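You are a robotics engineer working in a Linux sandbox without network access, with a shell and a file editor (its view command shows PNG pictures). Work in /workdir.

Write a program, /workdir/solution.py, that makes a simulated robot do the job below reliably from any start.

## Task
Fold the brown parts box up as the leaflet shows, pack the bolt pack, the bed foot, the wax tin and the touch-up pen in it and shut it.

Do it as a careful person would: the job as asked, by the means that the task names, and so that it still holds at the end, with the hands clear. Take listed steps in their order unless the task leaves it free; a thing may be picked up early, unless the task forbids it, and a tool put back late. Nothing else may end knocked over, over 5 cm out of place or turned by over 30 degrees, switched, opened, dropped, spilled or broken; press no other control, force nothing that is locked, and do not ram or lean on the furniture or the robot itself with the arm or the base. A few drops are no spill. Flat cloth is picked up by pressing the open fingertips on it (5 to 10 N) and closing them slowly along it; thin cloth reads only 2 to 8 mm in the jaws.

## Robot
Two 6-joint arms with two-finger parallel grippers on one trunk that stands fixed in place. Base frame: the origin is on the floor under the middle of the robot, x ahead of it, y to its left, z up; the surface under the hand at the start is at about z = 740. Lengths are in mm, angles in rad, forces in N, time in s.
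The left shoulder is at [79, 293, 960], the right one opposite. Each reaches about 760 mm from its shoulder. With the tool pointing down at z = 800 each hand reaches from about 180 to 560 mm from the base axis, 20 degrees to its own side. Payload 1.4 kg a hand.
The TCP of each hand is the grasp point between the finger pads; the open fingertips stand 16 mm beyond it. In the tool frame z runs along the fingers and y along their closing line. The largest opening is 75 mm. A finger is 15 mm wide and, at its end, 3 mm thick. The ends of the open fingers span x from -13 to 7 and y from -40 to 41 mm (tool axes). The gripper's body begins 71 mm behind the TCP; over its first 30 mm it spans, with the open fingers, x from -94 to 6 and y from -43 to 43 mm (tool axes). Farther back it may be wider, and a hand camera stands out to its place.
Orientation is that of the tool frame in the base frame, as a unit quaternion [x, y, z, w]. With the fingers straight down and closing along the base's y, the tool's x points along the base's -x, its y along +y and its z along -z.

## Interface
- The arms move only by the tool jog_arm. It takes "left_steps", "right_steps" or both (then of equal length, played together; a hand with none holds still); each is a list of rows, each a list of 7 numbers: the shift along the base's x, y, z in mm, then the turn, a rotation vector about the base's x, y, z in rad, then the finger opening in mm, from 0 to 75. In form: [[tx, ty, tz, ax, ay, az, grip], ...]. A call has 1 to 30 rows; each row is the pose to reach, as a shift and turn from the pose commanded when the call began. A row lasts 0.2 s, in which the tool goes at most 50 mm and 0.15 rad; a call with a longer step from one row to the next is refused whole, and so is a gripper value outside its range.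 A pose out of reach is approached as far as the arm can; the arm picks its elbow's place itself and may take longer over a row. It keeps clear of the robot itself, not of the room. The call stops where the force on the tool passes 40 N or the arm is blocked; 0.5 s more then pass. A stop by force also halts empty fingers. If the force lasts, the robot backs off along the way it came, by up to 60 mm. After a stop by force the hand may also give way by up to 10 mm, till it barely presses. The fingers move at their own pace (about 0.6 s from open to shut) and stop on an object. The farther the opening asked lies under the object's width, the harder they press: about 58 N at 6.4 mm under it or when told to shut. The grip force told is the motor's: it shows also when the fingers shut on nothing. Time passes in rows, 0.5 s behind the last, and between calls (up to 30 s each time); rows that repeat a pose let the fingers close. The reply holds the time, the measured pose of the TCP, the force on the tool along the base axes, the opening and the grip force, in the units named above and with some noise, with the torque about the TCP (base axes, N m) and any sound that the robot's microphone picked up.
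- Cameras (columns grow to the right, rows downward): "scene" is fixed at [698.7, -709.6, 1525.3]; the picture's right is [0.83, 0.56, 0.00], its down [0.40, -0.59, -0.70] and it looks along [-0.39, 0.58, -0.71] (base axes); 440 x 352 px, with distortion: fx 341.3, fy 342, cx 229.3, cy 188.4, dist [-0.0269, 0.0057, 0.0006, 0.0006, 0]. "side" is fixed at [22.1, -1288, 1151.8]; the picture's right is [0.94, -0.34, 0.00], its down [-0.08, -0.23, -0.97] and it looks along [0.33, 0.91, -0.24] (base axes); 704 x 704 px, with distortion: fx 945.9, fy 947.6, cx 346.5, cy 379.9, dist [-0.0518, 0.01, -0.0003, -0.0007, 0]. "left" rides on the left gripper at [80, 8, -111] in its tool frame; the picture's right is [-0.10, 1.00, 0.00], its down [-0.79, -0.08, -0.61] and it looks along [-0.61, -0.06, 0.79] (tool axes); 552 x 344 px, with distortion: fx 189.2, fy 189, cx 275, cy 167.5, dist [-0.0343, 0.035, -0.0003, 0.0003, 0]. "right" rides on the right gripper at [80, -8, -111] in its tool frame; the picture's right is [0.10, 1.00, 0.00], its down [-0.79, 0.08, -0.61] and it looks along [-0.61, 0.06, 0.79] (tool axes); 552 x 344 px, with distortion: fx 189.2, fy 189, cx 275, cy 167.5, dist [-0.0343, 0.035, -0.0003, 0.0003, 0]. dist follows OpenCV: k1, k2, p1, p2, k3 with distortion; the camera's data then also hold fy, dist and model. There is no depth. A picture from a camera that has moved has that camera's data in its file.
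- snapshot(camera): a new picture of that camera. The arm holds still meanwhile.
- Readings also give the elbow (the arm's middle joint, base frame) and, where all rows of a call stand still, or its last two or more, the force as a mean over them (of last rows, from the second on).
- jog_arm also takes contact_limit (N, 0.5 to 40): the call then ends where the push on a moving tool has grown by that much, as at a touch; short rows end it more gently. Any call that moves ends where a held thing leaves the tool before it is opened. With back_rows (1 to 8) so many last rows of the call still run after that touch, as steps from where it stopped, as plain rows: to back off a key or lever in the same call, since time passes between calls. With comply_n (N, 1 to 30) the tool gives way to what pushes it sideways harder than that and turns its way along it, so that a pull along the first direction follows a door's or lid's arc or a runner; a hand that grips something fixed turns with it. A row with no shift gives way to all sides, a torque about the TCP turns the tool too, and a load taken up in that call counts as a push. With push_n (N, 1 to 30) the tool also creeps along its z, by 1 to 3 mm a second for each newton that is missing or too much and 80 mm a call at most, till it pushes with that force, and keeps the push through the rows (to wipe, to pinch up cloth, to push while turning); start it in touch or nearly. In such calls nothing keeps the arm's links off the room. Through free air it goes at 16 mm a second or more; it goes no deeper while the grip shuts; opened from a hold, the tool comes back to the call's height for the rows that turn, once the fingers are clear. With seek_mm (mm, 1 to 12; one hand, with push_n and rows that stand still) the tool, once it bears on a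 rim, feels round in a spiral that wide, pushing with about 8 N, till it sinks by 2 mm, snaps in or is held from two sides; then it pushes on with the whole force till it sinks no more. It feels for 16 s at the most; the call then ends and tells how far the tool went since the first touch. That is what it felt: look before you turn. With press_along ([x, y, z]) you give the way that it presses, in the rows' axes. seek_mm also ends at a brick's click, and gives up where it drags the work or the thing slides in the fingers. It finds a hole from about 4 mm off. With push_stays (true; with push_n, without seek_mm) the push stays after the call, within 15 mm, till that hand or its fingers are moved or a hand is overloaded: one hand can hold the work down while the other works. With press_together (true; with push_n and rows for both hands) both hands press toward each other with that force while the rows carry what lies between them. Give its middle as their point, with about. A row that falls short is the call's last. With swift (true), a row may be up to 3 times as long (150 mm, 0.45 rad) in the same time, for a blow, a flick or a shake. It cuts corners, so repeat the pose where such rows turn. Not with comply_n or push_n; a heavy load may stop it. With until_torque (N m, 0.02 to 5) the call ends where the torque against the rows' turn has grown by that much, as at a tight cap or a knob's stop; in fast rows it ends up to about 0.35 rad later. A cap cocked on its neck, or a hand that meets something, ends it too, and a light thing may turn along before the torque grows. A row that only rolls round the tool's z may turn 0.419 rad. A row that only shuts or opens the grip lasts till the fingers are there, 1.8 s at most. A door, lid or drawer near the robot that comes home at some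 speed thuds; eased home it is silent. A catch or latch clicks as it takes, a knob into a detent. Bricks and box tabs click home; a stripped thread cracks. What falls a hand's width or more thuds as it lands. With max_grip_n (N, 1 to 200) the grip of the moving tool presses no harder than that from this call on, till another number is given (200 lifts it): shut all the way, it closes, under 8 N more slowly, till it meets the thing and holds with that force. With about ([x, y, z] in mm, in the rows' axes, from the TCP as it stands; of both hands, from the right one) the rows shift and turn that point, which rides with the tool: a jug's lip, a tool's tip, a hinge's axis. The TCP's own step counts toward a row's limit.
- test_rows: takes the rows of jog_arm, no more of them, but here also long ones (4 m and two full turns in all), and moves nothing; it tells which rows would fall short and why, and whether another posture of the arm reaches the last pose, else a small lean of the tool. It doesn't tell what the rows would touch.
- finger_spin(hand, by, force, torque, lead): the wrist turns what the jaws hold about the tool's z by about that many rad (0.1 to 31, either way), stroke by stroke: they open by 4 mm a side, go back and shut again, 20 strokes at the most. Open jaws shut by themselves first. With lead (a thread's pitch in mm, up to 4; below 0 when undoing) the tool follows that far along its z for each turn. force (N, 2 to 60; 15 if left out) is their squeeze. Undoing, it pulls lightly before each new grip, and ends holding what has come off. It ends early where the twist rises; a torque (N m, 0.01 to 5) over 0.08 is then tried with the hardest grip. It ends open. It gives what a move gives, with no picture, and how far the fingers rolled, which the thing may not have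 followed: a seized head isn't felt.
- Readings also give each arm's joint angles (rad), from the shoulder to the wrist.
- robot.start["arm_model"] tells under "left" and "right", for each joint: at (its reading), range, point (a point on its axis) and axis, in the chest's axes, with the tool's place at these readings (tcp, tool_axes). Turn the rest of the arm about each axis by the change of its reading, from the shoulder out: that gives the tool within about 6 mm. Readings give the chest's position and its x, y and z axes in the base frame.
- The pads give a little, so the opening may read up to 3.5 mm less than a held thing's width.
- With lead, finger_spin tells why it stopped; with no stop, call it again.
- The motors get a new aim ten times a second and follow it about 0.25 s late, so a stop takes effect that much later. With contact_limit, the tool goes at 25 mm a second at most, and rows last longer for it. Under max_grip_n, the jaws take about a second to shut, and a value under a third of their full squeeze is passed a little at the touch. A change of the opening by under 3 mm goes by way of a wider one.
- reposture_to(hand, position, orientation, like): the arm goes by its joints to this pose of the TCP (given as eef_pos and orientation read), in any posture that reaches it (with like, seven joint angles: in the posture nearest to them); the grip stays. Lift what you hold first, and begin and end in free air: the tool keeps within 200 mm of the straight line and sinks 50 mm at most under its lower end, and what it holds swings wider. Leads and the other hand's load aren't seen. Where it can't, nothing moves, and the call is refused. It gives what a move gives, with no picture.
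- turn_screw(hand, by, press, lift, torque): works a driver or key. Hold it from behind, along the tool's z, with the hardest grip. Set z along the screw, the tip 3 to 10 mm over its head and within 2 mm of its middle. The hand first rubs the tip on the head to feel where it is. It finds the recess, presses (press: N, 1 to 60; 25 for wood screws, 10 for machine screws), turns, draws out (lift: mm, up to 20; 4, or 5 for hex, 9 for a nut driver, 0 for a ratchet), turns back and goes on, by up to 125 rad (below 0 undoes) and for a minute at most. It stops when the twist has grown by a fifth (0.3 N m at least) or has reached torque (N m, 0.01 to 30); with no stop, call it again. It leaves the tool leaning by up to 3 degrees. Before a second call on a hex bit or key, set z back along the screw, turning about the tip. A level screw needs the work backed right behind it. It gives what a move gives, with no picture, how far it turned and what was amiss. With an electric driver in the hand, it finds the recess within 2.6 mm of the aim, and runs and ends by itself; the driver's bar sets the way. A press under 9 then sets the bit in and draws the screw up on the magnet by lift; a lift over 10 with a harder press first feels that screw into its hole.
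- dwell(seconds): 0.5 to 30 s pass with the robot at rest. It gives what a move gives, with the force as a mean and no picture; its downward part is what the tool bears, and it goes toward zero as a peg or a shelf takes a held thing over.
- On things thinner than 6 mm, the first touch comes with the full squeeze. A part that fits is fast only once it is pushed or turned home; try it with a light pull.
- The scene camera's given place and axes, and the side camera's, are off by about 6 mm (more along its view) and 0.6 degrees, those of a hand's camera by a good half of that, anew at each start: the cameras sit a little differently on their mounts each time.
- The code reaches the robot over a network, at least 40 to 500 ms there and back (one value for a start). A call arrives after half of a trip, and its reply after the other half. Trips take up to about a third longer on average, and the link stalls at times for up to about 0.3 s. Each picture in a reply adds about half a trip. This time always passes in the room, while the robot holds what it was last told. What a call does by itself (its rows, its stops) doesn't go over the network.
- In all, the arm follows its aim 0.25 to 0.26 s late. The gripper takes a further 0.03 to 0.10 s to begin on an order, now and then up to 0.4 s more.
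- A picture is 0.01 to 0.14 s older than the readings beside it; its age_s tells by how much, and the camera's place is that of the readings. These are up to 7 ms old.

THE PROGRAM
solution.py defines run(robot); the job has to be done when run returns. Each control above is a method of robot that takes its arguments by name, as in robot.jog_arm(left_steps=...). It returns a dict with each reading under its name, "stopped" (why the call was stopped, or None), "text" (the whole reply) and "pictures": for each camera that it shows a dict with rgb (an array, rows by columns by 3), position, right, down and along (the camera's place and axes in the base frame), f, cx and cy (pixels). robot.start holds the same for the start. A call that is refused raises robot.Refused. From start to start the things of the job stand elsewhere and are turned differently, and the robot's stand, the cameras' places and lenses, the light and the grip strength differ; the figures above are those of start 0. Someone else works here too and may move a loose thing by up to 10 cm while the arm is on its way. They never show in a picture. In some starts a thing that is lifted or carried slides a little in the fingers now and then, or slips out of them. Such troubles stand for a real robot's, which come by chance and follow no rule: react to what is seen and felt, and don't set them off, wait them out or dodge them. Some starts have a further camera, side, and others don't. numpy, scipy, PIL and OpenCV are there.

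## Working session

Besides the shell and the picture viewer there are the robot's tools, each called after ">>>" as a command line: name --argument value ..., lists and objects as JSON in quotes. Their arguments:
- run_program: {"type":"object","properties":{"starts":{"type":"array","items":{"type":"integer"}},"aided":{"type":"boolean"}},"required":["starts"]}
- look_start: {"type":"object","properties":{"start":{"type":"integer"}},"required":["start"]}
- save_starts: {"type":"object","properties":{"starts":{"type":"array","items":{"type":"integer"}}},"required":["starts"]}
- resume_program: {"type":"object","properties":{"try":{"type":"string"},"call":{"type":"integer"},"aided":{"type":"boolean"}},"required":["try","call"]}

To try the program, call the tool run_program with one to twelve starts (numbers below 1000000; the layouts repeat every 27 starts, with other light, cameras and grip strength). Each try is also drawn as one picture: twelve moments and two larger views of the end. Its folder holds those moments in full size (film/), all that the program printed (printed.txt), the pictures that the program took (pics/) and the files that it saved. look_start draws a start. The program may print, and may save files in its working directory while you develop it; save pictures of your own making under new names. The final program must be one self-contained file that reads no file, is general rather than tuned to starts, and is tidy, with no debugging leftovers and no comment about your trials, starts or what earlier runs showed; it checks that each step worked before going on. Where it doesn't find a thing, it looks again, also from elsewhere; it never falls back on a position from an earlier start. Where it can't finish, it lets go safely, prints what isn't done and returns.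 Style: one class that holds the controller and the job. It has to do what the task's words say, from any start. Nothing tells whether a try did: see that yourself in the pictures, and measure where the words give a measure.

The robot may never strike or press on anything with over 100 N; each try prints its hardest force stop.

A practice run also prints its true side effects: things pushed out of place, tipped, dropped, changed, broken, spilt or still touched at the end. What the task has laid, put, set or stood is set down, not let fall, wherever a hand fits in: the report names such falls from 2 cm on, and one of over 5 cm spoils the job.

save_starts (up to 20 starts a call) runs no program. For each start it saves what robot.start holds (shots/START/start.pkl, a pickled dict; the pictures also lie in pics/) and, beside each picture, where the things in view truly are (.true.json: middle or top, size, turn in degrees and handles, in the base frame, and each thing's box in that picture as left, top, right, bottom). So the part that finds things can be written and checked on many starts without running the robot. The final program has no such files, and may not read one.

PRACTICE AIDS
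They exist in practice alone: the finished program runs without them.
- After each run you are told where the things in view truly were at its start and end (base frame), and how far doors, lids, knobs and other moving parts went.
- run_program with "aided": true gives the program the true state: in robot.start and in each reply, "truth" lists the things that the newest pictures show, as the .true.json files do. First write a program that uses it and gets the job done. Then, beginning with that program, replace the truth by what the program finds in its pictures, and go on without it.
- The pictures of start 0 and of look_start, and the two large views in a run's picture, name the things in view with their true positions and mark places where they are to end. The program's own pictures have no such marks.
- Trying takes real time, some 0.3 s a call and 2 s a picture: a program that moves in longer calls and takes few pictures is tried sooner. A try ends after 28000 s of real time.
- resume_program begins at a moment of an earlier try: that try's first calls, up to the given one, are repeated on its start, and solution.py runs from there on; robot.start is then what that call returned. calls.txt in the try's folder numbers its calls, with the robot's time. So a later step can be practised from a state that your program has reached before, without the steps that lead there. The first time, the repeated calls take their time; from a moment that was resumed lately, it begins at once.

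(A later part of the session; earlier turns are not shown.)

>>> run_program --starts '[30,35,44,46,33,48]' --aided true

```text
start 30: the program ran to its end; ended at 411 s after 273 calls; force stops 0; side effects: none; picture: runs/068_start30/film.png
truly, at the start (base frame, mm): brown parts box middle [546.0, -4.0, 741.0], turned 12.0 degrees; bolt pack middle [398.0, -280.0, 751.0], turned -3.0 degrees; brown parts box inside top [546.0, -2.0, 743.0], turned 12.0 degrees; bed foot middle [539.0, -370.0, 751.0], turned -142.0 degrees; wax tin middle [470.0, 543.0, 750.0], turned -66.0 degrees; touch-up pen middle [446.0, 433.0, 749.0], turned 118.0 degrees; brown parts box left lid wing middle [392.0, 212.0, 741.0], turned to 0.0 degrees (shut 90.0, open 0.0); brown parts box left back ear middle [407.0, 92.0, 741.0], turned to 0.0 degrees (shut 90.0, open 0.0); brown parts box lid middle [497.0, 231.0, 741.0], turned to 0.0 degrees (shut 90.0, open 0.0); brown parts box back wall middle [521.0, 116.0, 741.0], turned to -0.0 degrees (shut 90.0, open 0.0); brown parts box lid flap middle [474.0, 341.0, 741.0], turned to 0.0 degrees (shut 90.0, open 0.0); brown parts box left front ear middle [457.0, -148.0, 741.0], turned to -0.0 degrees (shut 90.0, open 0.0); brown parts box left side middle [432.0, -28.0, 741.0], turned to 0.0 degrees (shut 90.0, open 0.0); brown parts box right lid wing middle [602.0, 256.0, 741.0], turned to 0.0 degrees (shut 90.0, open 0.0); brown parts box right back ear middle [636.0, 139.0, 741.0], turned to 0.0 degrees (shut 90.0, open 0.0); brown parts box front wall middle [571.0, -123.0, 741.0], turned to -0.0 degrees (shut 90.0, open 0.0)
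truly, at the end (base frame, mm): brown parts box middle [479.0, -79.0, 741.0], turned 18.0 degrees; bolt pack middle [402.0, -456.0, 751.0], turned 0.0 degrees; brown parts box inside top [479.0, -77.0, 743.0], turned 18.0 degrees; bed foot middle [517.0, -453.0, 751.0], turned 179.0 degrees; wax tin middle [470.0, 543.0, 750.0], turned -66.0 degrees; touch-up pen middle [446.0, 433.0, 749.0], turned 118.0 degrees; brown parts box right side middle [591.0, -42.0, 742.0], turned to 0.2 degrees (shut 90.0, open 0.0); brown parts box right back ear middle [553.0, 73.0, 742.0], turned to 0.6 degrees (shut 90.0, open 0.0); brown parts box back wall middle [442.0, 38.0, 742.0], turned to 0.0 degrees (shut 90.0, open 0.0); brown parts box right front ear middle [629.0, -159.0, 742.0], turned to 0.0 degrees (shut 90.0, open 0.0); brown parts box right lid wing middle [506.0, 185.0, 742.0], turned to 0.3 degrees (shut 90.0, open 0.0); brown parts box left front ear middle [406.0, -231.0, 742.0], turned to 0.2 degrees (shut 90.0, open 0.0); brown parts box front wall middle [517.0, -195.0, 742.0], turned to 0.3 degrees (shut 90.0, open 0.0); brown parts box lid middle [405.0, 149.0, 742.0], turned to -0.0 degrees (shut 90.0, open 0.0); brown parts box wall top middle [526.0, -222.0, 742.0], turned to -0.0 degrees (shut 90.0, open 0.0); brown parts box left side middle [368.0, -115.0, 742.0], turned to 0.1 degrees (shut 90.0, open 0.0)
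truly, parts that move: brown parts box left lid wing turns from 90 (shut) to 0 (open) degrees: 0 at the start, 0 to 0.3 on the way, 0.3 at the end; brown parts box left back ear turns from 90 (shut) to 0 (open) degrees: 0 at the start, 0 to 0.1 on the way, 0.1 at the end; brown parts box lid turns from 90 (shut) to 0 (open) degrees: 0 at the start, 0 to 0 on the way, -0 at the end; brown parts box back wall turns from 90 (shut) to 0 (open) degrees: -0 at the start, -0 to -0 on the way, 0 at the end; brown parts box lid flap turns from 90 (shut) to 0 (open) degrees: 0 at the start, 0 to 0.4 on the way, 0.4 at the end; brown parts box left front ear turns from 90 (shut) to 0 (open) degrees: -0 at the start, -0 to 0.2 on the way, 0.2 at the end; brown parts box left side turns from 90 (shut) to 0 (open) degrees: 0 at the start, 0 to 0.1 on the way, 0.1 at the end; brown parts box right lid wing turns from 90 (shut) to 0 (open) degrees: 0 at the start, 0 to 0.3 on the way, 0.3 at the end

start 35: the program ran to its end; ended at 378 s after 280 calls; force stops 1, the hardest at 40 N; side effects: none; picture: runs/068_start35/film.png
truly, at the start (base frame, mm): brown parts box middle [503.0, -5.0, 741.0], turned 27.0 degrees; bolt pack middle [776.0, -351.0, 751.0], turned 103.0 degrees; brown parts box inside top [503.0, -4.0, 743.0], turned 27.0 degrees; bed foot middle [409.0, -373.0, 751.0], turned 28.0 degrees; wax tin middle [696.0, 442.0, 750.0], turned -170.0 degrees; touch-up pen middle [588.0, 345.0, 749.0], turned 97.0 degrees; brown parts box left side middle [399.0, -58.0, 741.0], turned to 0.0 degrees (shut 90.0, open 0.0); brown parts box left front ear middle [455.0, -168.0, 741.0], turned to -0.0 degrees (shut 90.0, open 0.0); brown parts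 box left back ear middle [344.0, 50.0, 741.0], turned to 0.0 degrees (shut 90.0, open 0.0); brown parts box lid flap middle [344.0, 308.0, 741.0], turned to 0.0 degrees (shut 90.0, open 0.0); brown parts box front wall middle [559.0, -114.0, 741.0], turned to -0.0 degrees (shut 90.0, open 0.0); brown parts box back wall middle [448.0, 104.0, 741.0], turned to -0.0 degrees (shut 90.0, open 0.0); brown parts box wall top middle [572.0, -140.0, 741.0], turned to -0.0 degrees (shut 90.0, open 0.0); brown parts box inner wall middle [585.0, -165.0, 741.0], turned to -0.0 degrees (shut 90.0, open 0.0); brown parts box left lid wing middle [298.0, 163.0, 741.0], turned to 0.0 degrees (shut 90.0, open 0.0); brown parts box right lid wing middle [489.0, 260.0, 741.0], turned to 0.0 degrees (shut 90.0, open 0.0)
truly, at the end (base frame, mm): brown parts box middle [428.0, -90.0, 742.0], turned 21.0 degrees; bolt pack middle [776.0, -351.0, 751.0], turned 103.0 degrees; brown parts box inside top [428.0, -89.0, 743.0], turned 21.0 degrees; bed foot middle [434.0, -459.0, 751.0], turned 1.0 degrees; wax tin middle [696.0, 442.0, 750.0], turned -170.0 degrees; touch-up pen middle [512.0, 417.0, 749.0], turned 45.0 degrees; brown parts box right side middle [537.0, -48.0, 746.0], turned to 10.1 degrees (shut 90.0, open 0.0); brown parts box right back ear middle [494.0, 65.0, 746.0], turned to 0.6 degrees (shut 90.0, open 0.0); brown parts box back wall middle [385.0, 24.0, 741.0], turned to -0.0 degrees (shut 90.0, open 0.0); brown parts box right front ear middle [581.0, -163.0, 746.0], turned to 0.4 degrees (shut 90.0, open 0.0); brown parts box front wall middle [472.0, -204.0, 742.0], turned to 0.2 degrees (shut 90.0, open 0.0); brown parts box right lid wing middle [441.0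, 175.0, 742.0], turned to 0.2 degrees (shut 90.0, open 0.0); brown parts box left front ear middle [363.0, -246.0, 742.0], turned to 0.3 degrees (shut 90.0, open 0.0); brown parts box wall top middle [483.0, -231.0, 742.0], turned to -0.1 degrees (shut 90.0, open 0.0); brown parts box lid middle [343.0, 133.0, 741.0], turned to 0.0 degrees (shut 90.0, open 0.0); brown parts box left side middle [319.0, -132.0, 742.0], turned to 0.2 degrees (shut 90.0, open 0.0)
truly, parts that move: brown parts box left side turns from 90 (shut) to 0 (open) degrees: 0 at the start, 0 to 0.2 on the way, 0.2 at the end; brown parts box left front ear turns from 90 (shut) to 0 (open) degrees: -0 at the start, -0 to 0.4 on the way, 0.3 at the end; brown parts box left back ear turns from 90 (shut) to 0 (open) degrees: 0 at the start, 0 to 0.1 on the way, -0 at the end; brown parts box lid flap turns from 90 (shut) to 0 (open) degrees: 0 at the start, 0 to 0.3 on the way, 0.3 at the end; brown parts box front wall turns from 90 (shut) to 0 (open) degrees: -0 at the start, -0 to 0.7 on the way, 0.2 at the end; brown parts box back wall turns from 90 (shut) to 0 (open) degrees: -0 at the start, -0 to 0.3 on the way, -0 at the end; brown parts box wall top turns from 90 (shut) to 0 (open) degrees: -0 at the start, -0.1 to -0 on the way, -0.1 at the end; brown parts box inner wall turns from 90 (shut) to 0 (open) degrees: -0 at the start, -0.1 to -0 on the way, -0.1 at the end

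start 44: the program ran to its end; ended at 1332 s after 834 calls; force stops 0; side effects: none; picture: runs/068_start44/film.png
truly, at the start (base frame, mm): brown parts box middle [319.0, -80.0, 741.0], turned 0.0 degrees; bolt pack middle [261.0, -455.0, 751.0], turned -179.0 degrees; brown parts box inside top [319.0, -79.0, 743.0], turned 0.0 degrees; bed foot middle [555.0, -230.0, 751.0], turned -174.0 degrees; wax tin middle [555.0, 91.0, 750.0], turned -40.0 degrees; touch-up pen middle [295.0, 347.0, 749.0], turned 89.0 degrees; brown parts box front wall middle [320.0, -203.0, 741.0], turned to -0.0 degrees (shut 90.0, open 0.0); brown parts box wall top middle [320.0, -232.0, 741.0], turned to -0.0 degrees (shut 90.0, open 0.0); brown parts box inner wall middle [320.0, -260.0, 741.0], turned to 0.0 degrees (shut 90.0, open 0.0); brown parts box right front ear middle [437.0, -202.0, 741.0], turned to -0.0 degrees (shut 90.0, open 0.0); brown parts box back wall middle [318.0, 42.0, 741.0], turned to -0.0 degrees (shut 90.0, open 0.0); brown parts box left front ear middle [203.0, -203.0, 741.0], turned to -0.0 degrees (shut 90.0, open 0.0); brown parts box left back ear middle [201.0, 41.0, 741.0], turned to 0.0 degrees (shut 90.0, open 0.0); brown parts box right side middle [436.0, -80.0, 741.0], turned to 0.0 degrees (shut 90.0, open 0.0); brown parts box lid middle [318.0, 159.0, 741.0], turned to 0.0 degrees (shut 90.0, open 0.0); brown parts box left lid wing middle [211.0, 162.0, 741.0], turned to 0.0 degrees (shut 90.0, open 0.0)
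truly, at the end (base frame, mm): brown parts box middle [381.0, -177.0, 742.0], turned 10.0 degrees; bolt pack middle [261.0, -455.0, 751.0], turned -179.0 degrees; brown parts box inside top [381.0, -176.0, 743.0], turned 10.0 degrees; bed foot middle [477.0, -457.0, 751.0], turned 180.0 degrees; wax tin middle [601.0, 201.0, 750.0], turned -28.0 degrees; touch-up pen middle [266.0, 384.0, 749.0], turned 137.0 degrees; brown parts box wall top middle [397.0, -269.0, 793.0], turned to 83.4 degrees (shut 90.0, open 0.0); brown parts box inner wall middle [397.0, -266.0, 768.0], turned to 95.7 degrees (shut 90.0, open 0.0); brown parts box front wall middle [398.0, -273.0, 767.0], turned to 89.5 degrees (shut 90.0, open 0.0); brown parts box right lid wing middle [445.0, 80.0, 742.0], turned to 1.3 degrees (shut 90.0, open 0.0); brown parts box left front ear middle [336.0, -280.0, 767.0], turned to 89.6 degrees (shut 90.0, open 0.0); brown parts box left side middle [291.0, -193.0, 767.0], turned to 89.2 degrees (shut 90.0, open 0.0); brown parts box right side middle [472.0, -161.0, 767.0], turned to 89.4 degrees (shut 90.0, open 0.0); brown parts box lid middle [340.0, 59.0, 741.0], turned to 0.4 degrees (shut 90.0, open 0.0); brown parts box lid flap middle [321.0, 169.0, 742.0], turned to 0.8 degrees (shut 90.0, open 0.0); brown parts box left back ear middle [303.0, -96.0, 768.0], turned to 89.6 degrees (shut 90.0, open 0.0)
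truly, parts that move: brown parts box front wall turns from 90 (shut) to 0 (open) degrees: -0 at the start, -1.4 to 90.5 on the way, 89.5 at the end; brown parts box wall top turns from 90 (shut) to 0 (open) degrees: -0 at the start, -3.4 to 93.7 on the way, 83.4 at the end; brown parts box inner wall turns from 90 (shut) to 0 (open) degrees: 0 at the start, -0.1 to 111.1 on the way, 95.7 at the end; brown parts box right front ear turns from 90 (shut) to 0 (open) degrees: -0 at the start, -27.5 to 130.7 on the way, 89.6 at the end; brown parts box back wall turns from 90 (shut) to 0 (open) degrees: -0 at the start, -0.6 to 0.5 on the way, -0.3 at the end; brown parts box left front ear turns from 90 (shut) to 0 (open) degrees: -0 at the start, -23.1 to 137.3 on the way, 89.6 at the end; brown parts box left back ear turns from 90 (shut) to 0 (open) degrees: 0 at the start, -23.5 to 151.6 on the way, 89.6 at the end; brown parts box right side turns from 90 (shut) to 0 (open) degrees: 0 at the start, 0 to 147.4 on the way, 89.4 at the end

start 46: the program ran to its end; ended at 393 s after 279 calls; force stops 0; side effects: none; picture: runs/068_start46/film.png
truly, at the start (base frame, mm): brown parts box middle [485.0, -220.0, 741.0], turned 22.0 degrees; bolt pack middle [538.0, -541.0, 751.0], turned -25.0 degrees; brown parts box inside top [484.0, -219.0, 743.0], turned 22.0 degrees; bed foot middle [438.0, -484.0, 751.0], turned 154.0 degrees; wax tin middle [364.0, 190.0, 750.0], turned 124.0 degrees; touch-up pen middle [562.0, 201.0, 749.0], turned 74.0 degrees; brown parts box left lid wing middle [295.0, -35.0, 741.0], turned to 0.0 degrees (shut 90.0, open 0.0); brown parts box left side middle [376.0, -264.0, 741.0], turned to 0.0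 degrees (shut 90.0, open 0.0); brown parts box left front ear middle [421.0, -377.0, 741.0], turned to -0.0 degrees (shut 90.0, open 0.0); brown parts box lid flap middle [354.0, 106.0, 741.0], turned to 0.0 degrees (shut 90.0, open 0.0); brown parts box lid middle [396.0, 2.0, 741.0], turned to 0.0 degrees (shut 90.0, open 0.0); brown parts box left back ear middle [331.0, -151.0, 741.0], turned to 0.0 degrees (shut 90.0, open 0.0); brown parts box back wall middle [439.0, -107.0, 741.0], turned to -0.0 degrees (shut 90.0, open 0.0); brown parts box front wall middle [530.0, -334.0, 741.0], turned to -0.0 degrees (shut 90.0, open 0.0); brown parts box right lid wing middle [494.0, 45.0, 741.0], turned to 0.0 degrees (shut 90.0, open 0.0); brown parts box wall top middle [541.0, -361.0, 741.0], turned to -0.0 degrees (shut 90.0, open 0.0)
truly, at the end (base frame, mm): brown parts box middle [447.0, -93.0, 741.0], turned 21.0 degrees; bolt pack middle [538.0, -541.0, 751.0], turned -25.0 degrees; brown parts box inside top [446.0, -92.0, 743.0], turned 21.0 degrees; bed foot middle [438.0, -484.0, 751.0], turned 154.0 degrees; wax tin middle [605.0, 196.0, 750.0], turned -8.0 degrees; touch-up pen middle [578.0, 316.0, 749.0], turned 44.0 degrees; brown parts box right side middle [556.0, -50.0, 742.0], turned to 1.3 degrees (shut 90.0, open 0.0); brown parts box right back ear middle [511.0, 63.0, 742.0], turned to 0.6 degrees (shut 90.0, open 0.0); brown parts box right front ear middle [601.0, -164.0, 742.0], turned to 0.4 degrees (shut 90.0, open 0.0); brown parts box back wall middle [402.0, 21.0, 741.0], turned to 0.0 degrees (shut 90.0, open 0.0); brown parts box front wall middle [492.0, -207.0, 742.0], turned to 0.5 degrees (shut 90.0, open 0.0); brown parts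 box wall top middle [502.0, -234.0, 742.0], turned to -0.1 degrees (shut 90.0, open 0.0); brown parts box left front ear middle [383.0, -250.0, 742.0], turned to 0.3 degrees (shut 90.0, open 0.0); brown parts box inner wall middle [513.0, -260.0, 742.0], turned to -0.1 degrees (shut 90.0, open 0.0); brown parts box left side middle [338.0, -136.0, 742.0], turned to 0.2 degrees (shut 90.0, open 0.0); brown parts box right lid wing middle [458.0, 172.0, 742.0], turned to 0.3 degrees (shut 90.0, open 0.0)
truly, parts that move: brown parts box left lid wing turns from 90 (shut) to 0 (open) degrees: 0 at the start, 0 to 0.3 on the way, 0.3 at the end; brown parts box left side turns from 90 (shut) to 0 (open) degrees: 0 at the start, 0 to 0.2 on the way, 0.2 at the end; brown parts box left front ear turns from 90 (shut) to 0 (open) degrees: -0 at the start, -0 to 0.4 on the way, 0.3 at the end; brown parts box lid flap turns from 90 (shut) to 0 (open) degrees: 0 at the start, 0 to 0.3 on the way, 0.3 at the end; brown parts box lid turns from 90 (shut) to 0 (open) degrees: 0 at the start, -0.4 to 0 on the way, -0 at the end; brown parts box left back ear turns from 90 (shut) to 0 (open) degrees: 0 at the start, 0 to 0.3 on the way, 0.3 at the end; brown parts box back wall turns from 90 (shut) to 0 (open) degrees: -0 at the start, -0 to 0.4 on the way, 0 at the end; brown parts box front wall turns from 90 (shut) to 0 (open) degrees: -0 at the start, -0 to 0.8 on the way, 0.5 at the end

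start 33: the program ran to its end; ended at 367 s after 271 calls; force stops 4, the hardest at 40 N; side effects: none; picture: runs/068_start33/film.png
truly, at the start (base frame, mm): brown parts box middle [506.0, 59.0, 741.0], turned 168.0 degrees; bolt pack middle [591.0, -433.0, 751.0], turned -99.0 degrees; brown parts box inside top [506.0, 57.0, 743.0], turned 168.0 degrees; bed foot middle [360.0, -356.0, 751.0], turned -140.0 degrees; wax tin middle [599.0, 379.0, 750.0], turned -69.0 degrees; touch-up pen middle [385.0, 341.0, 749.0], turned 127.0 degrees; brown parts box right lid wing middle [349.0, -155.0, 741.0], turned to 0.0 degrees (shut 90.0, open 0.0); brown parts box right front ear middle [418.0, 204.0, 741.0], turned to -0.0 degrees (shut 90.0, open 0.0); brown parts box right back ear middle [366.0, -35.0, 741.0], turned to 0.0 degrees (shut 90.0, open 0.0); brown parts box right side middle [391.0, 84.0, 741.0], turned to 0.0 degrees (shut 90.0, open 0.0); brown parts box lid middle [455.0, -175.0, 741.0], turned to 0.0 degrees (shut 90.0, open 0.0); brown parts box back wall middle [480.0, -61.0, 741.0], turned to -0.0 degrees (shut 90.0, open 0.0); brown parts box front wall middle [532.0, 178.0, 741.0], turned to -0.0 degrees (shut 90.0, open 0.0); brown parts box wall top middle [538.0, 207.0, 741.0], turned to -0.0 degrees (shut 90.0, open 0.0); brown parts box lid flap middle [431.0, -285.0, 741.0], turned to 0.0 degrees (shut 90.0, open 0.0); brown parts box inner wall middle [544.0, 234.0, 741.0], turned to 0.0 degrees (shut 90.0, open 0.0)
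truly, at the end (base frame, mm): brown parts box middle [441.0, 87.0, 741.0], turned 162.0 degrees; bolt pack middle [591.0, -433.0, 751.0], turned -99.0 degrees; brown parts box inside top [440.0, 85.0, 743.0], turned 162.0 degrees; bed foot middle [368.0, -425.0, 751.0], turned -179.0 degrees; wax tin middle [599.0, 379.0, 750.0], turned -69.0 degrees; touch-up pen middle [360.0, 441.0, 749.0], turned 90.0 degrees; brown parts box left back ear middle [514.0, -65.0, 749.0], turned to 0.9 degrees (shut 90.0, open 0.0); brown parts box back wall middle [403.0, -30.0, 741.0], turned to 0.0 degrees (shut 90.0, open 0.0); brown parts box left side middle [551.0, 51.0, 749.0], turned to 16.6 degrees (shut 90.0, open 0.0); brown parts box left lid wing middle [469.0, -177.0, 742.0], turned to 0.5 degrees (shut 90.0, open 0.0); brown parts box lid middle [368.0, -141.0, 741.0], turned to -0.0 degrees (shut 90.0, open 0.0); brown parts box right back ear middle [292.0, 7.0, 742.0], turned to 0.4 degrees (shut 90.0, open 0.0); brown parts box right front ear middle [367.0, 239.0, 742.0], turned to 0.3 degrees (shut 90.0, open 0.0); brown parts box left front ear middle [589.0, 168.0, 749.0], turned to 0.3 degrees (shut 90.0, open 0.0); brown parts box right side middle [329.0, 123.0, 742.0], turned to 0.1 degrees (shut 90.0, open 0.0); brown parts box front wall middle [478.0, 203.0, 742.0], turned to 0.2 degrees (shut 90.0, open 0.0)
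truly, parts that move: brown parts box right lid wing turns from 90 (shut) to 0 (open) degrees: 0 at the start, 0 to 0.2 on the way, 0.2 at the end; brown parts box right front ear turns from 90 (shut) to 0 (open) degrees: -0 at the start, -0 to 0.5 on the way, 0.3 at the end; brown parts box right back ear turns from 90 (shut) to 0 (open) degrees: 0 at the start, 0 to 0.6 on the way, 0.4 at the end; brown parts box right side turns from 90 (shut) to 0 (open) degrees: 0 at the start, 0 to 0.1 on the way, 0.1 at the end; brown parts box lid turns from 90 (shut) to 0 (open) degrees: 0 at the start, -0.3 to 0 on the way, -0 at the end; brown parts box back wall turns from 90 (shut) to 0 (open) degrees: -0 at the start, -0 to 1.5 on the way, 0 at the end; brown parts box front wall turns from 90 (shut) to 0 (open) degrees: -0 at the start, -0 to 1 on the way, 0.2 at the end; brown parts box wall top turns from 90 (shut) to 0 (open) degrees: -0 at the start, -0.1 to -0 on the way, -0.1 at the end

start 48: the program ran to its end; ended at 476 s after 300 calls; force stops 0; side effects: none; picture: runs/068_start48/film.png
truly, at the start (base frame, mm): brown parts box middle [406.0, -161.0, 741.0], turned 13.0 degrees; bolt pack middle [598.0, -382.0, 751.0], turned -116.0 degrees; brown parts box inside top [406.0, -159.0, 743.0], turned 13.0 degrees; bed foot middle [464.0, -422.0, 751.0], turned 81.0 degrees; wax tin middle [578.0, 293.0, 750.0], turned -156.0 degrees; touch-up pen middle [339.0, 332.0, 749.0], turned 105.0 degrees; brown parts box lid middle [350.0, 72.0, 741.0], turned to 0.0 degrees (shut 90.0, open 0.0); brown parts box front wall middle [435.0, -280.0, 741.0], turned to -0.0 degrees (shut 90.0, open 0.0); brown parts box left front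 ear middle [321.0, -307.0, 741.0], turned to -0.0 degrees (shut 90.0, open 0.0); brown parts box wall top middle [442.0, -308.0, 741.0], turned to -0.0 degrees (shut 90.0, open 0.0); brown parts box lid flap middle [324.0, 181.0, 741.0], turned to 0.0 degrees (shut 90.0, open 0.0); brown parts box inner wall middle [448.0, -335.0, 741.0], turned to 0.0 degrees (shut 90.0, open 0.0); brown parts box left lid wing middle [246.0, 50.0, 741.0], turned to 0.0 degrees (shut 90.0, open 0.0); brown parts box left side middle [292.0, -188.0, 741.0], turned to 0.0 degrees (shut 90.0, open 0.0); brown parts box right lid wing middle [454.0, 100.0, 741.0], turned to 0.0 degrees (shut 90.0, open 0.0); brown parts box back wall middle [378.0, -42.0, 741.0], turned to -0.0 degrees (shut 90.0, open 0.0)
truly, at the end (base frame, mm): brown parts box middle [400.0, -97.0, 741.0], turned 19.0 degrees; bolt pack middle [598.0, -382.0, 751.0], turned -116.0 degrees; brown parts box inside top [400.0, -95.0, 743.0], turned 19.0 degrees; bed foot middle [483.0, -455.0, 751.0], turned 90.0 degrees; wax tin middle [539.0, 382.0, 750.0], turned -117.0 degrees; touch-up pen middle [331.0, 443.0, 749.0], turned 90.0 degrees; brown parts box right side middle [511.0, -59.0, 742.0], turned to 1.0 degrees (shut 90.0, open 0.0); brown parts box right back ear middle [471.0, 56.0, 742.0], turned to 1.0 degrees (shut 90.0, open 0.0); brown parts box back wall middle [360.0, 18.0, 742.0], turned to 0.0 degrees (shut 90.0, open 0.0); brown parts box right front ear middle [551.0, -175.0, 742.0], turned to 0.4 degrees (shut 90.0, open 0.0); brown parts box right lid wing middle [422.0, 167.0, 742.0], turned to 0.2 degrees (shut 90.0, open 0.0); brown parts box front wall middle [440.0, -213.0, 742.0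], turned to 0.7 degrees (shut 90.0, open 0.0); brown parts box left front ear middle [330.0, -251.0, 742.0], turned to 0.5 degrees (shut 90.0, open 0.0); brown parts box lid middle [322.0, 129.0, 742.0], turned to -0.0 degrees (shut 90.0, open 0.0); brown parts box wall top middle [449.0, -240.0, 742.0], turned to -0.1 degrees (shut 90.0, open 0.0); leaflet middle [722.0, -89.0, 873.0], turned -92.0 degrees
truly, parts that move: brown parts box lid turns from 90 (shut) to 0 (open) degrees: 0 at the start, -0.4 to 0 on the way, -0 at the end; brown parts box front wall turns from 90 (shut) to 0 (open) degrees: -0 at the start, -0 to 0.9 on the way, 0.7 at the end; brown parts box left front ear turns from 90 (shut) to 0 (open) degrees: -0 at the start, -0 to 0.5 on the way, 0.5 at the end; brown parts box wall top turns from 90 (shut) to 0 (open) degrees: -0 at the start, -0.1 to -0 on the way, -0.1 at the end; brown parts box lid flap turns from 90 (shut) to 0 (open) degrees: 0 at the start, 0 to 0.1 on the way, 0.1 at the end; brown parts box inner wall turns from 90 (shut) to 0 (open) degrees: 0 at the start, -0.1 to 0 on the way, -0.1 at the end; brown parts box left lid wing turns from 90 (shut) to 0 (open) degrees: 0 at the start, 0 to 0.1 on the way, 0.1 at the end; brown parts box left side turns from 90 (shut) to 0 (open) degrees: 0 at the start, 0 to 0.1 on the way, 0.1 at the end
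```

```bash
cd /workdir; for r in runs/068_*; do echo $r; grep '^==' $r/log.txt | tail -1; tail -2 $r/log.txt | cut -c1-160; done
```

```text
runs/068_start30
== lifting the side+ #11 M256 t=391 real=344 cpu=37
273 obs 0.92 box 474,-80,18 mv -5,-2,0 err 5,2,0,0 s+=-1(0)
GAVE UP Unfinished('lifting the side+')
runs/068_start33
== lifting the side+ #11 M252 t=347 real=318 cpu=34
271 obs 0.78 box 444,85,-18 mv -4,1,0 err -3,2,0,0 s+=15(17)
GAVE UP Unfinished('lifting the side+')
runs/068_start35
== lifting the side+ #11 M262 t=357 real=334 cpu=35
280 obs 0.85 box 424,-91,21 mv -6,0,2 err 4,1,1,0 s+=9(10)
GAVE UP Unfinished('lifting the side+')
runs/068_start44
== lifting the wing+ #11 M816 t=1313 real=1191 cpu=87
834 obs 0.92 box 385,-176,10 mv 1,0,1 err -4,-1,0,0 s+=96(89) w+=1(1)
GAVE UP Unfinished('lifting the wing+')
runs/068_start46
== lifting the side+ #11 M262 t=376 real=350 cpu=43
279 obs 0.93 box 446,-89,23 mv -1,4,1 err 1,-4,0,-1 s+=1(1)
GAVE UP Unfinished('lifting the side+')
runs/068_start48
== lifting the side+ #11 M282 t=454 real=371 cpu=43
300 obs 0.92 box 401,-101,19 mv 1,-4,0 err -1,4,0,0 s+=1(1)
GAVE UP Unfinished('lifting the side+')
```

```bash
cd /workdir && cat > lg.sh <<'E'
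#!/bin/bash
# lg.sh 68.44 [from-pattern]
cd /workdir; R=runs/$(printf %03d ${1%.*})_start${1#*.}; sed -n "/${2:-.}/,\$p" $R/log.txt | grep -v -E "^stance|${SKIP:-zzzz}" | sed -E 's/ t=[0-9]+ real=.*//; s/ the / /g; s/ box [-0-9,]+//' | cut -c1-170 | awk '/^==/{printf "\n%s",$0;next}{printf " ; %s",$0}' | head -${N:-60}; echo
E
chmod +x lg.sh; SKIP=' ro want' N=36 ./lg.sh 68.44; N=13 ./lg.sh 68.33 "lifting"
```

```text
 ; edge 193.0 wall 573.0 leaflet 648,-154 ['445,-90', '395,-15', '400,-175', '385,-25'] [('touch-up pen', 'err -4,1,2 z749'), ('bolt pack', 'err -6,1,-1 z751'), ('bed foot',
== putting touch-up pen aside #0 M26 ; item touch-up pen 302,343 err -7,4,-4 z749 ; close touch-up pen -7,7,5 err 0,-3,1 z749
== putting bed foot aside #0 M53 ; item bed foot 559,-229 err -4,-1,-10 z751 ; close bed foot 2,-3,10 err -6,2,0 z751
== putting wax tin aside #0 M82 ; item wax tin 559,89 err -4,2,-18 z750 ; close wax tin -3,2,0 err -1,0,-17 z750
== sliding box #0 M111 ; 132 obs 0.88 mv -14,2,-5 err -5,0,-1,0
== sliding box #1 M128 ; 146 obs 0.89 mv -4,0,-3 err -4,0,0,0
== lifting side+ #0 M142 ; pry side+ ('left', -1, 30, -45) -3.303540440393936 33.0 ;   !! 156 ['stopped in row 9 (left hand): arm was blocked (hand on something outside); commanded pose is now measured one'] ; lifting side+: a hand met something ; 162 obs 0.93 mv -1,0,0 err -4,0,-1,0 s+=-0(3)
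== lifting side+ #1 M158 ; pry side+ ('left', -1, 30, -45) -3.308631347652415 33.0 ;   !! 170 ['stopped in row 4 (left hand): arm was blocked (hand on something outside); commanded pose is now measured one'] ; lifting side+: a hand met something ; 176 obs 0.94 mv 1,-2,-1 err -4,-1,0,0 s+=0(4)
== lifting side+ #2 M172 ; pry side+ ('left', -1, 30, -45) -3.3114042605518943 33.0 ;   !! 184 ['stopped in row 4 (left hand): arm was blocked (hand on something outside); commanded pose is now measured one'] ; lifting side+: a hand met something ; 190 obs 0.93 mv 1,-2,0 err -4,0,0,0 s+=0(4)
== lifting side+ #3 M186 ; pry side+ ('left', -1, 30, -45) -3.3114042605518943 33.0 ;   !! 198 ['stopped in row 4 (left hand): arm was blocked (hand on something outside); commanded pose is now measured one'] ; lifting side+: a hand met something ; 204 obs 0.93 mv 2,-2,0 err -4,-1,0,0 s+=-0(4)
== lifting side+ #4 M200 ; pry side+ ('left', -1, 30, -45) -3.3106544486389375 33.0 ;   !! 213 ['stopped in row 9 (left hand): arm was blocked (hand on something outside); commanded pose is now measured one'] ; lifting side+: a hand met something ; 219 obs 0.94 mv -8,-2,1 err -6,0,0,0 s+=9(14)
== lifting side+ #5 M215 ; pry side+ ('right', -1, 0, 45) -2.742409322583346 45.0 ;   !! 228 ['stopped in row 6 (right hand): arm was blocked; commanded pose is now measured one'] ; lifting side+: a hand met something ; 234 obs 0.94 mv -3,-1,-1 err -6,1,0,0 s+=16(22)
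== folding side+ #0 M230 ; bend side+ ('left', -1, 45, -45) -20.0 57.666666666666664 ; 253 obs 0.91 mv 9,-6,0 err -6,1,1,0 s+=91(88) fe+=0(-13) be+=0(-14)
== lifting side- #0 M249 ; pry side- ('right', 1, 0, 0) -3.303582461323409 33.0 ; 270 obs 0.91 mv 2,-1,0 err -4,0,0,0 s-=14(13)
== lifting side- #1 M266 ; pry side- ('left', 1, -30, 0) -2.7340781161128302 45.0 ; 285 obs 0.95 mv 7,0,1 err -3,2,0,0 s-=26(25)
== folding side- #0 M281 ; bend side- ('right', 1, 0, -45) -30.0 36.0 ; 303 obs 0.93 mv -8,0,0 err -5,1,0,0 s-=77(76)
== folding side- #1 M299 ; bend side- ('left', 1, -45, 45) -14.200000000000003 57.666666666666664 ; 321 obs 0.91 mv 4,0,0 err -3,1,0,0 s-=87(87) fe-=0(-10) be-=0(-11)
== sliding box #0 M317 ; 337 obs 0.86 mv 13,-18,6 err -2,-2,0,0
== sliding box #1 M333 ; 353 obs 0.89 mv 12,-5,4 err -3,-1,0,0
== lifting inner wall #0 M349 ; pry inner ('right', 1, 0, 45) -3.56705743118899 33.0 ; 368 obs 0.90 mv 3,6,0 err -3,0,1,0 inner=1(1)
== lifting inner wall #1 M364 ; pry inner ('right', 1, 0, 45) -3.5672979315204887 33.0 ;   !! 377 ['stopped in row 9 (right hand): held thing left tool; commanded pose is now measured one'] ; 383 obs 0.90 mv 7,15,1 err -3,1,0,0 inner=3(4)
== lifting inner wall #2 M379 ; pry inner ('right', 1, 0, 45) -3.577221639620641 33.0 ; 398 obs 0.90 mv 1,9,-1 err -3,1,0,0 inner=5(4)
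== lifting inner wall #3 M394 ; pry inner ('right', 1, 0, 45) -3.577221639620641 33.0 ; 413 obs 0.90 mv 0,1,0 err -3,1,1,0 inner=9(10)
== lifting inner wall #4 M409 ; pry inner ('right', 1, -15, 45) -2.885700740050397 45.0 ; 428 obs 0.92 mv 4,11,1 err -3,1,0,0 inner=17(20)
== turning front ears in #0 M424 ; ear front ear+ (1, -10, -12.9, 138.0) ;   !! 436 ['right OOR: row 2 (row 2: joint 4 at its end (1 is at shoulder); short by 6.0 mm and 0.052 rad)'] ; turning front ears in: right hand was stopped on its way ; 442 obs 0.87 mv 3,0,0 err -3,0,1,0 fe+=-16(-13) fe-=-8
== turning front ears in #1 M438 ; ear front ear+ (1, -10, -12.8, 138.0) ; ear front ear- (-1, -20, -3.135980910156583, 138.0) ; 474 obs 0.88 mv -1,-1,0 err -2,1,0,0 fe+=77(78) fe-=83(82)
== turning back ears in #0 M470 ; ear back ear+ (1, -10, -13.3, 150.0) ; ear back ear- (-1, -20, -0.5999999999999996, 150.0) ; 509 obs 0.92 mv 2,-5,3 err -5,1,0,0 be+=81(82) be-=91(90)
== sliding box #0 M505 ; 525 obs 0.91 mv 9,7,3 err -3,1,0,0
== raising front wall #0 M521 ; 540 lifted r tip 2,-125,78 g 2.2/37 | dB 0,0,0,0 be+=82 be-=90 front=62 fe+=83 fe-=85 inner=18 s+=81 s-=84 top=2 ; 548 obs 0.95 mv 4,-1,0 err -4,1,-1,0 front=28(28) top=8(1) inner=14(21)
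== creasing front wall's top #0 M544 ; 557 curled r tip 1,-138,31 g 3.4/55 | dB 1,0,1,-1 front=32 fe+=78 fe-=82 inner=30 top=74 ; 564 obs 0.96 mv 4,0,0 err -4,0,0,0 front=27(28) top=42(38) inner=12(16)
== rolling inner wall over #0 M560 ; 603 rock 0 r tip -1,-95,16 g 8.7/32 | dB 0,0,0,0 inner=111 ; 607 rock 0 r tip -1,-95,15 g 8.9/55 | dB 0,0,0,0 inner=107 top=74 ; 615 obs 0.94 mv 3,-1,0 err -3,1,0,0 front=92(90) top=75(74) inner=98(105)
== locking inner wall #0 M611 ;   !! 622 ['heard: click, click'] ; 624 ridge r tip -1,-92,55 g 0.0/38 | dB 0,0,0,0 inner=96 top=83 ; 629 obs 0.97 mv 3,0,0 err -3,0,0,0 front=89(90) top=76(84) inner=96(96)
== sliding box #0 M625 ; 645 obs 0.92 mv 8,28,1 err -3,2,0,0
== sliding box #1 M641 ; 658 obs 0.93 mv 7,8,1 err -3,1,0,0
== lifting wing+ #0 M654 ; pry wing+ ('left', 1, 0, -40) -3.860012343225373 33.0 ;   !! 668 ['stopped in row 9 (left hand): arm was blocked (hand on something outside); commanded pose is now measured one'] ; lifting wing+: a hand met something ; 674 obs 0.92 mv -1,-1,3 err -3,0,0,0 w+=-1(0)
== lifting wing+ #1 M670 ; pry wing+ ('left', -1, 0, -40) -3.859947734593529 33.0 ; 690 obs 0.92 mv 2,0,0 err -3,-1,1,0 w+=0(0)


== lifting side+ #0 M96 ; pry side+ ('right', -1, 45, 0) -3.303540440393936 33.0 ;   !! 109 ['stopped in row 4 (right hand): arm was blocked (hand on something outside); commanded pose is now measured one'] ; lifting side+: a hand met something ; 115 obs 0.81 mv 1,-2,-1 err -1,1,0,0 s+=-1(0)
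== lifting side+ #1 M111 ; pry side+ ('right', -1, 45, 0) -3.303582461323409 33.0 ;   !! 123 ['stopped in row 4 (right hand): arm was blocked (hand on something outside); commanded pose is now measured one'] ; lifting side+: a hand met something ; 129 obs 0.81 mv 1,-2,-1 err -2,1,1,0 s+=-1(-0)
== lifting side+ #2 M125 ; pry side+ ('right', -1, 45, -45) -3.303540440393936 33.0 ;   !! 137 ['stopped in row 4 (right hand): arm was blocked (hand on something outside); commanded pose is now measured one'] ; lifting side+: a hand met something ; 143 obs 0.79 mv 3,-3,-1 err -1,1,0,0 s+=-1(0)
== lifting side+ #3 M139 ; pry side+ ('right', -1, 45, -45) -3.303582461323409 33.0 ;   !! 151 ['stopped in row 4 (right hand): arm was blocked (hand on something outside); commanded pose is now measured one'] ; lifting side+: a hand met something ; 157 obs 0.79 mv 1,-2,-1 err -1,2,-1,0 s+=-1(0)
== lifting side+ #4 M153 ; pry side+ ('right', -1, 30, -45) -3.3035451093427914 33.0 ;   !! 165 ['stopped in row 4 (right hand): arm was blocked (hand on something outside); commanded pose is now measured one'] ; lifting side+: a hand met something ; 171 obs 0.79 mv 0,-1,-1 err -1,1,0,0 s+=-0(1)
== lifting side+ #5 M167 ; pry side+ ('right', -1, 30, -45) -3.3040073888790755 33.0 ;   !! 179 ['stopped in row 4 (right hand): arm was blocked (hand on something outside); commanded pose is now measured one'] ; lifting side+: a hand met something ; 185 obs 0.80 mv 1,-2,-1 err -1,0,0,0 s+=0(1)
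== lifting side+ #6 M181 ; pry side+ ('right', -1, 30, -45) -3.3039186603338444 33.0 ;   !! 193 ['stopped in row 2 (right hand): force on tool passed its limit at 40 N (the readings are from after stop); commande'] ; lifting side+: a hand met something ; 199 obs 0.80 mv 3,-1,0 err -1,1,0,0 s+=0(1)
== lifting side+ #7 M195 ; pry side+ ('right', -1, 30, -45) -3.3039186603338444 33.0 ;   !! 207 ['stopped in row 2 (right hand): force on tool passed its limit at 40 N (the readings are from after stop); commande'] ; lifting side+: a hand met something ; 213 obs 0.80 mv 1,0,0 err -1,1,0,0 s+=1(1)
== lifting side+ #8 M209 ; pry side+ ('right', -1, 30, -45) -3.3043296464796184 33.0 ;   !! 222 ['stopped in row 9 (right hand): arm was blocked (hand on something outside); commanded pose is now measured one'] ; lifting side+: a hand met something ; 228 obs 0.80 mv -2,-1,-1 err -2,1,0,0 s+=11(12)
== lifting side+ #9 M224 ; pry side+ ('right', -1, 30, -45) -2.73093401344683 45.0 ;   !! 235 ['stopped in row 7 (right hand): force on tool passed its limit at 40 N (the readings are from after stop); commande'] ; lifting side+: a hand met something ; 241 obs 0.79 mv 0,3,1 err -2,2,1,1 s+=9(11)
== lifting side+ #10 M237 ; pry side+ ('right', -1, 30, -45) -2.7200904078614596 45.0 ; 256 obs 0.79 mv -4,0,0 err -2,2,-1,0 s+=9(12)
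== lifting side+ #11 M252 ; pry side+ ('right', -1, 30, -45) -2.7271539983731405 45.0 ;   !! 265 ['stopped in row 6 (right hand): force on tool passed its limit at 40 N (the readings are from after stop); commande'] ; lifting side+: a hand met something ; 271 obs 0.78 mv -4,1,0 err -3,2,0,0 s+=15(17) ; GAVE UP Unfinished('lifting side+')
```

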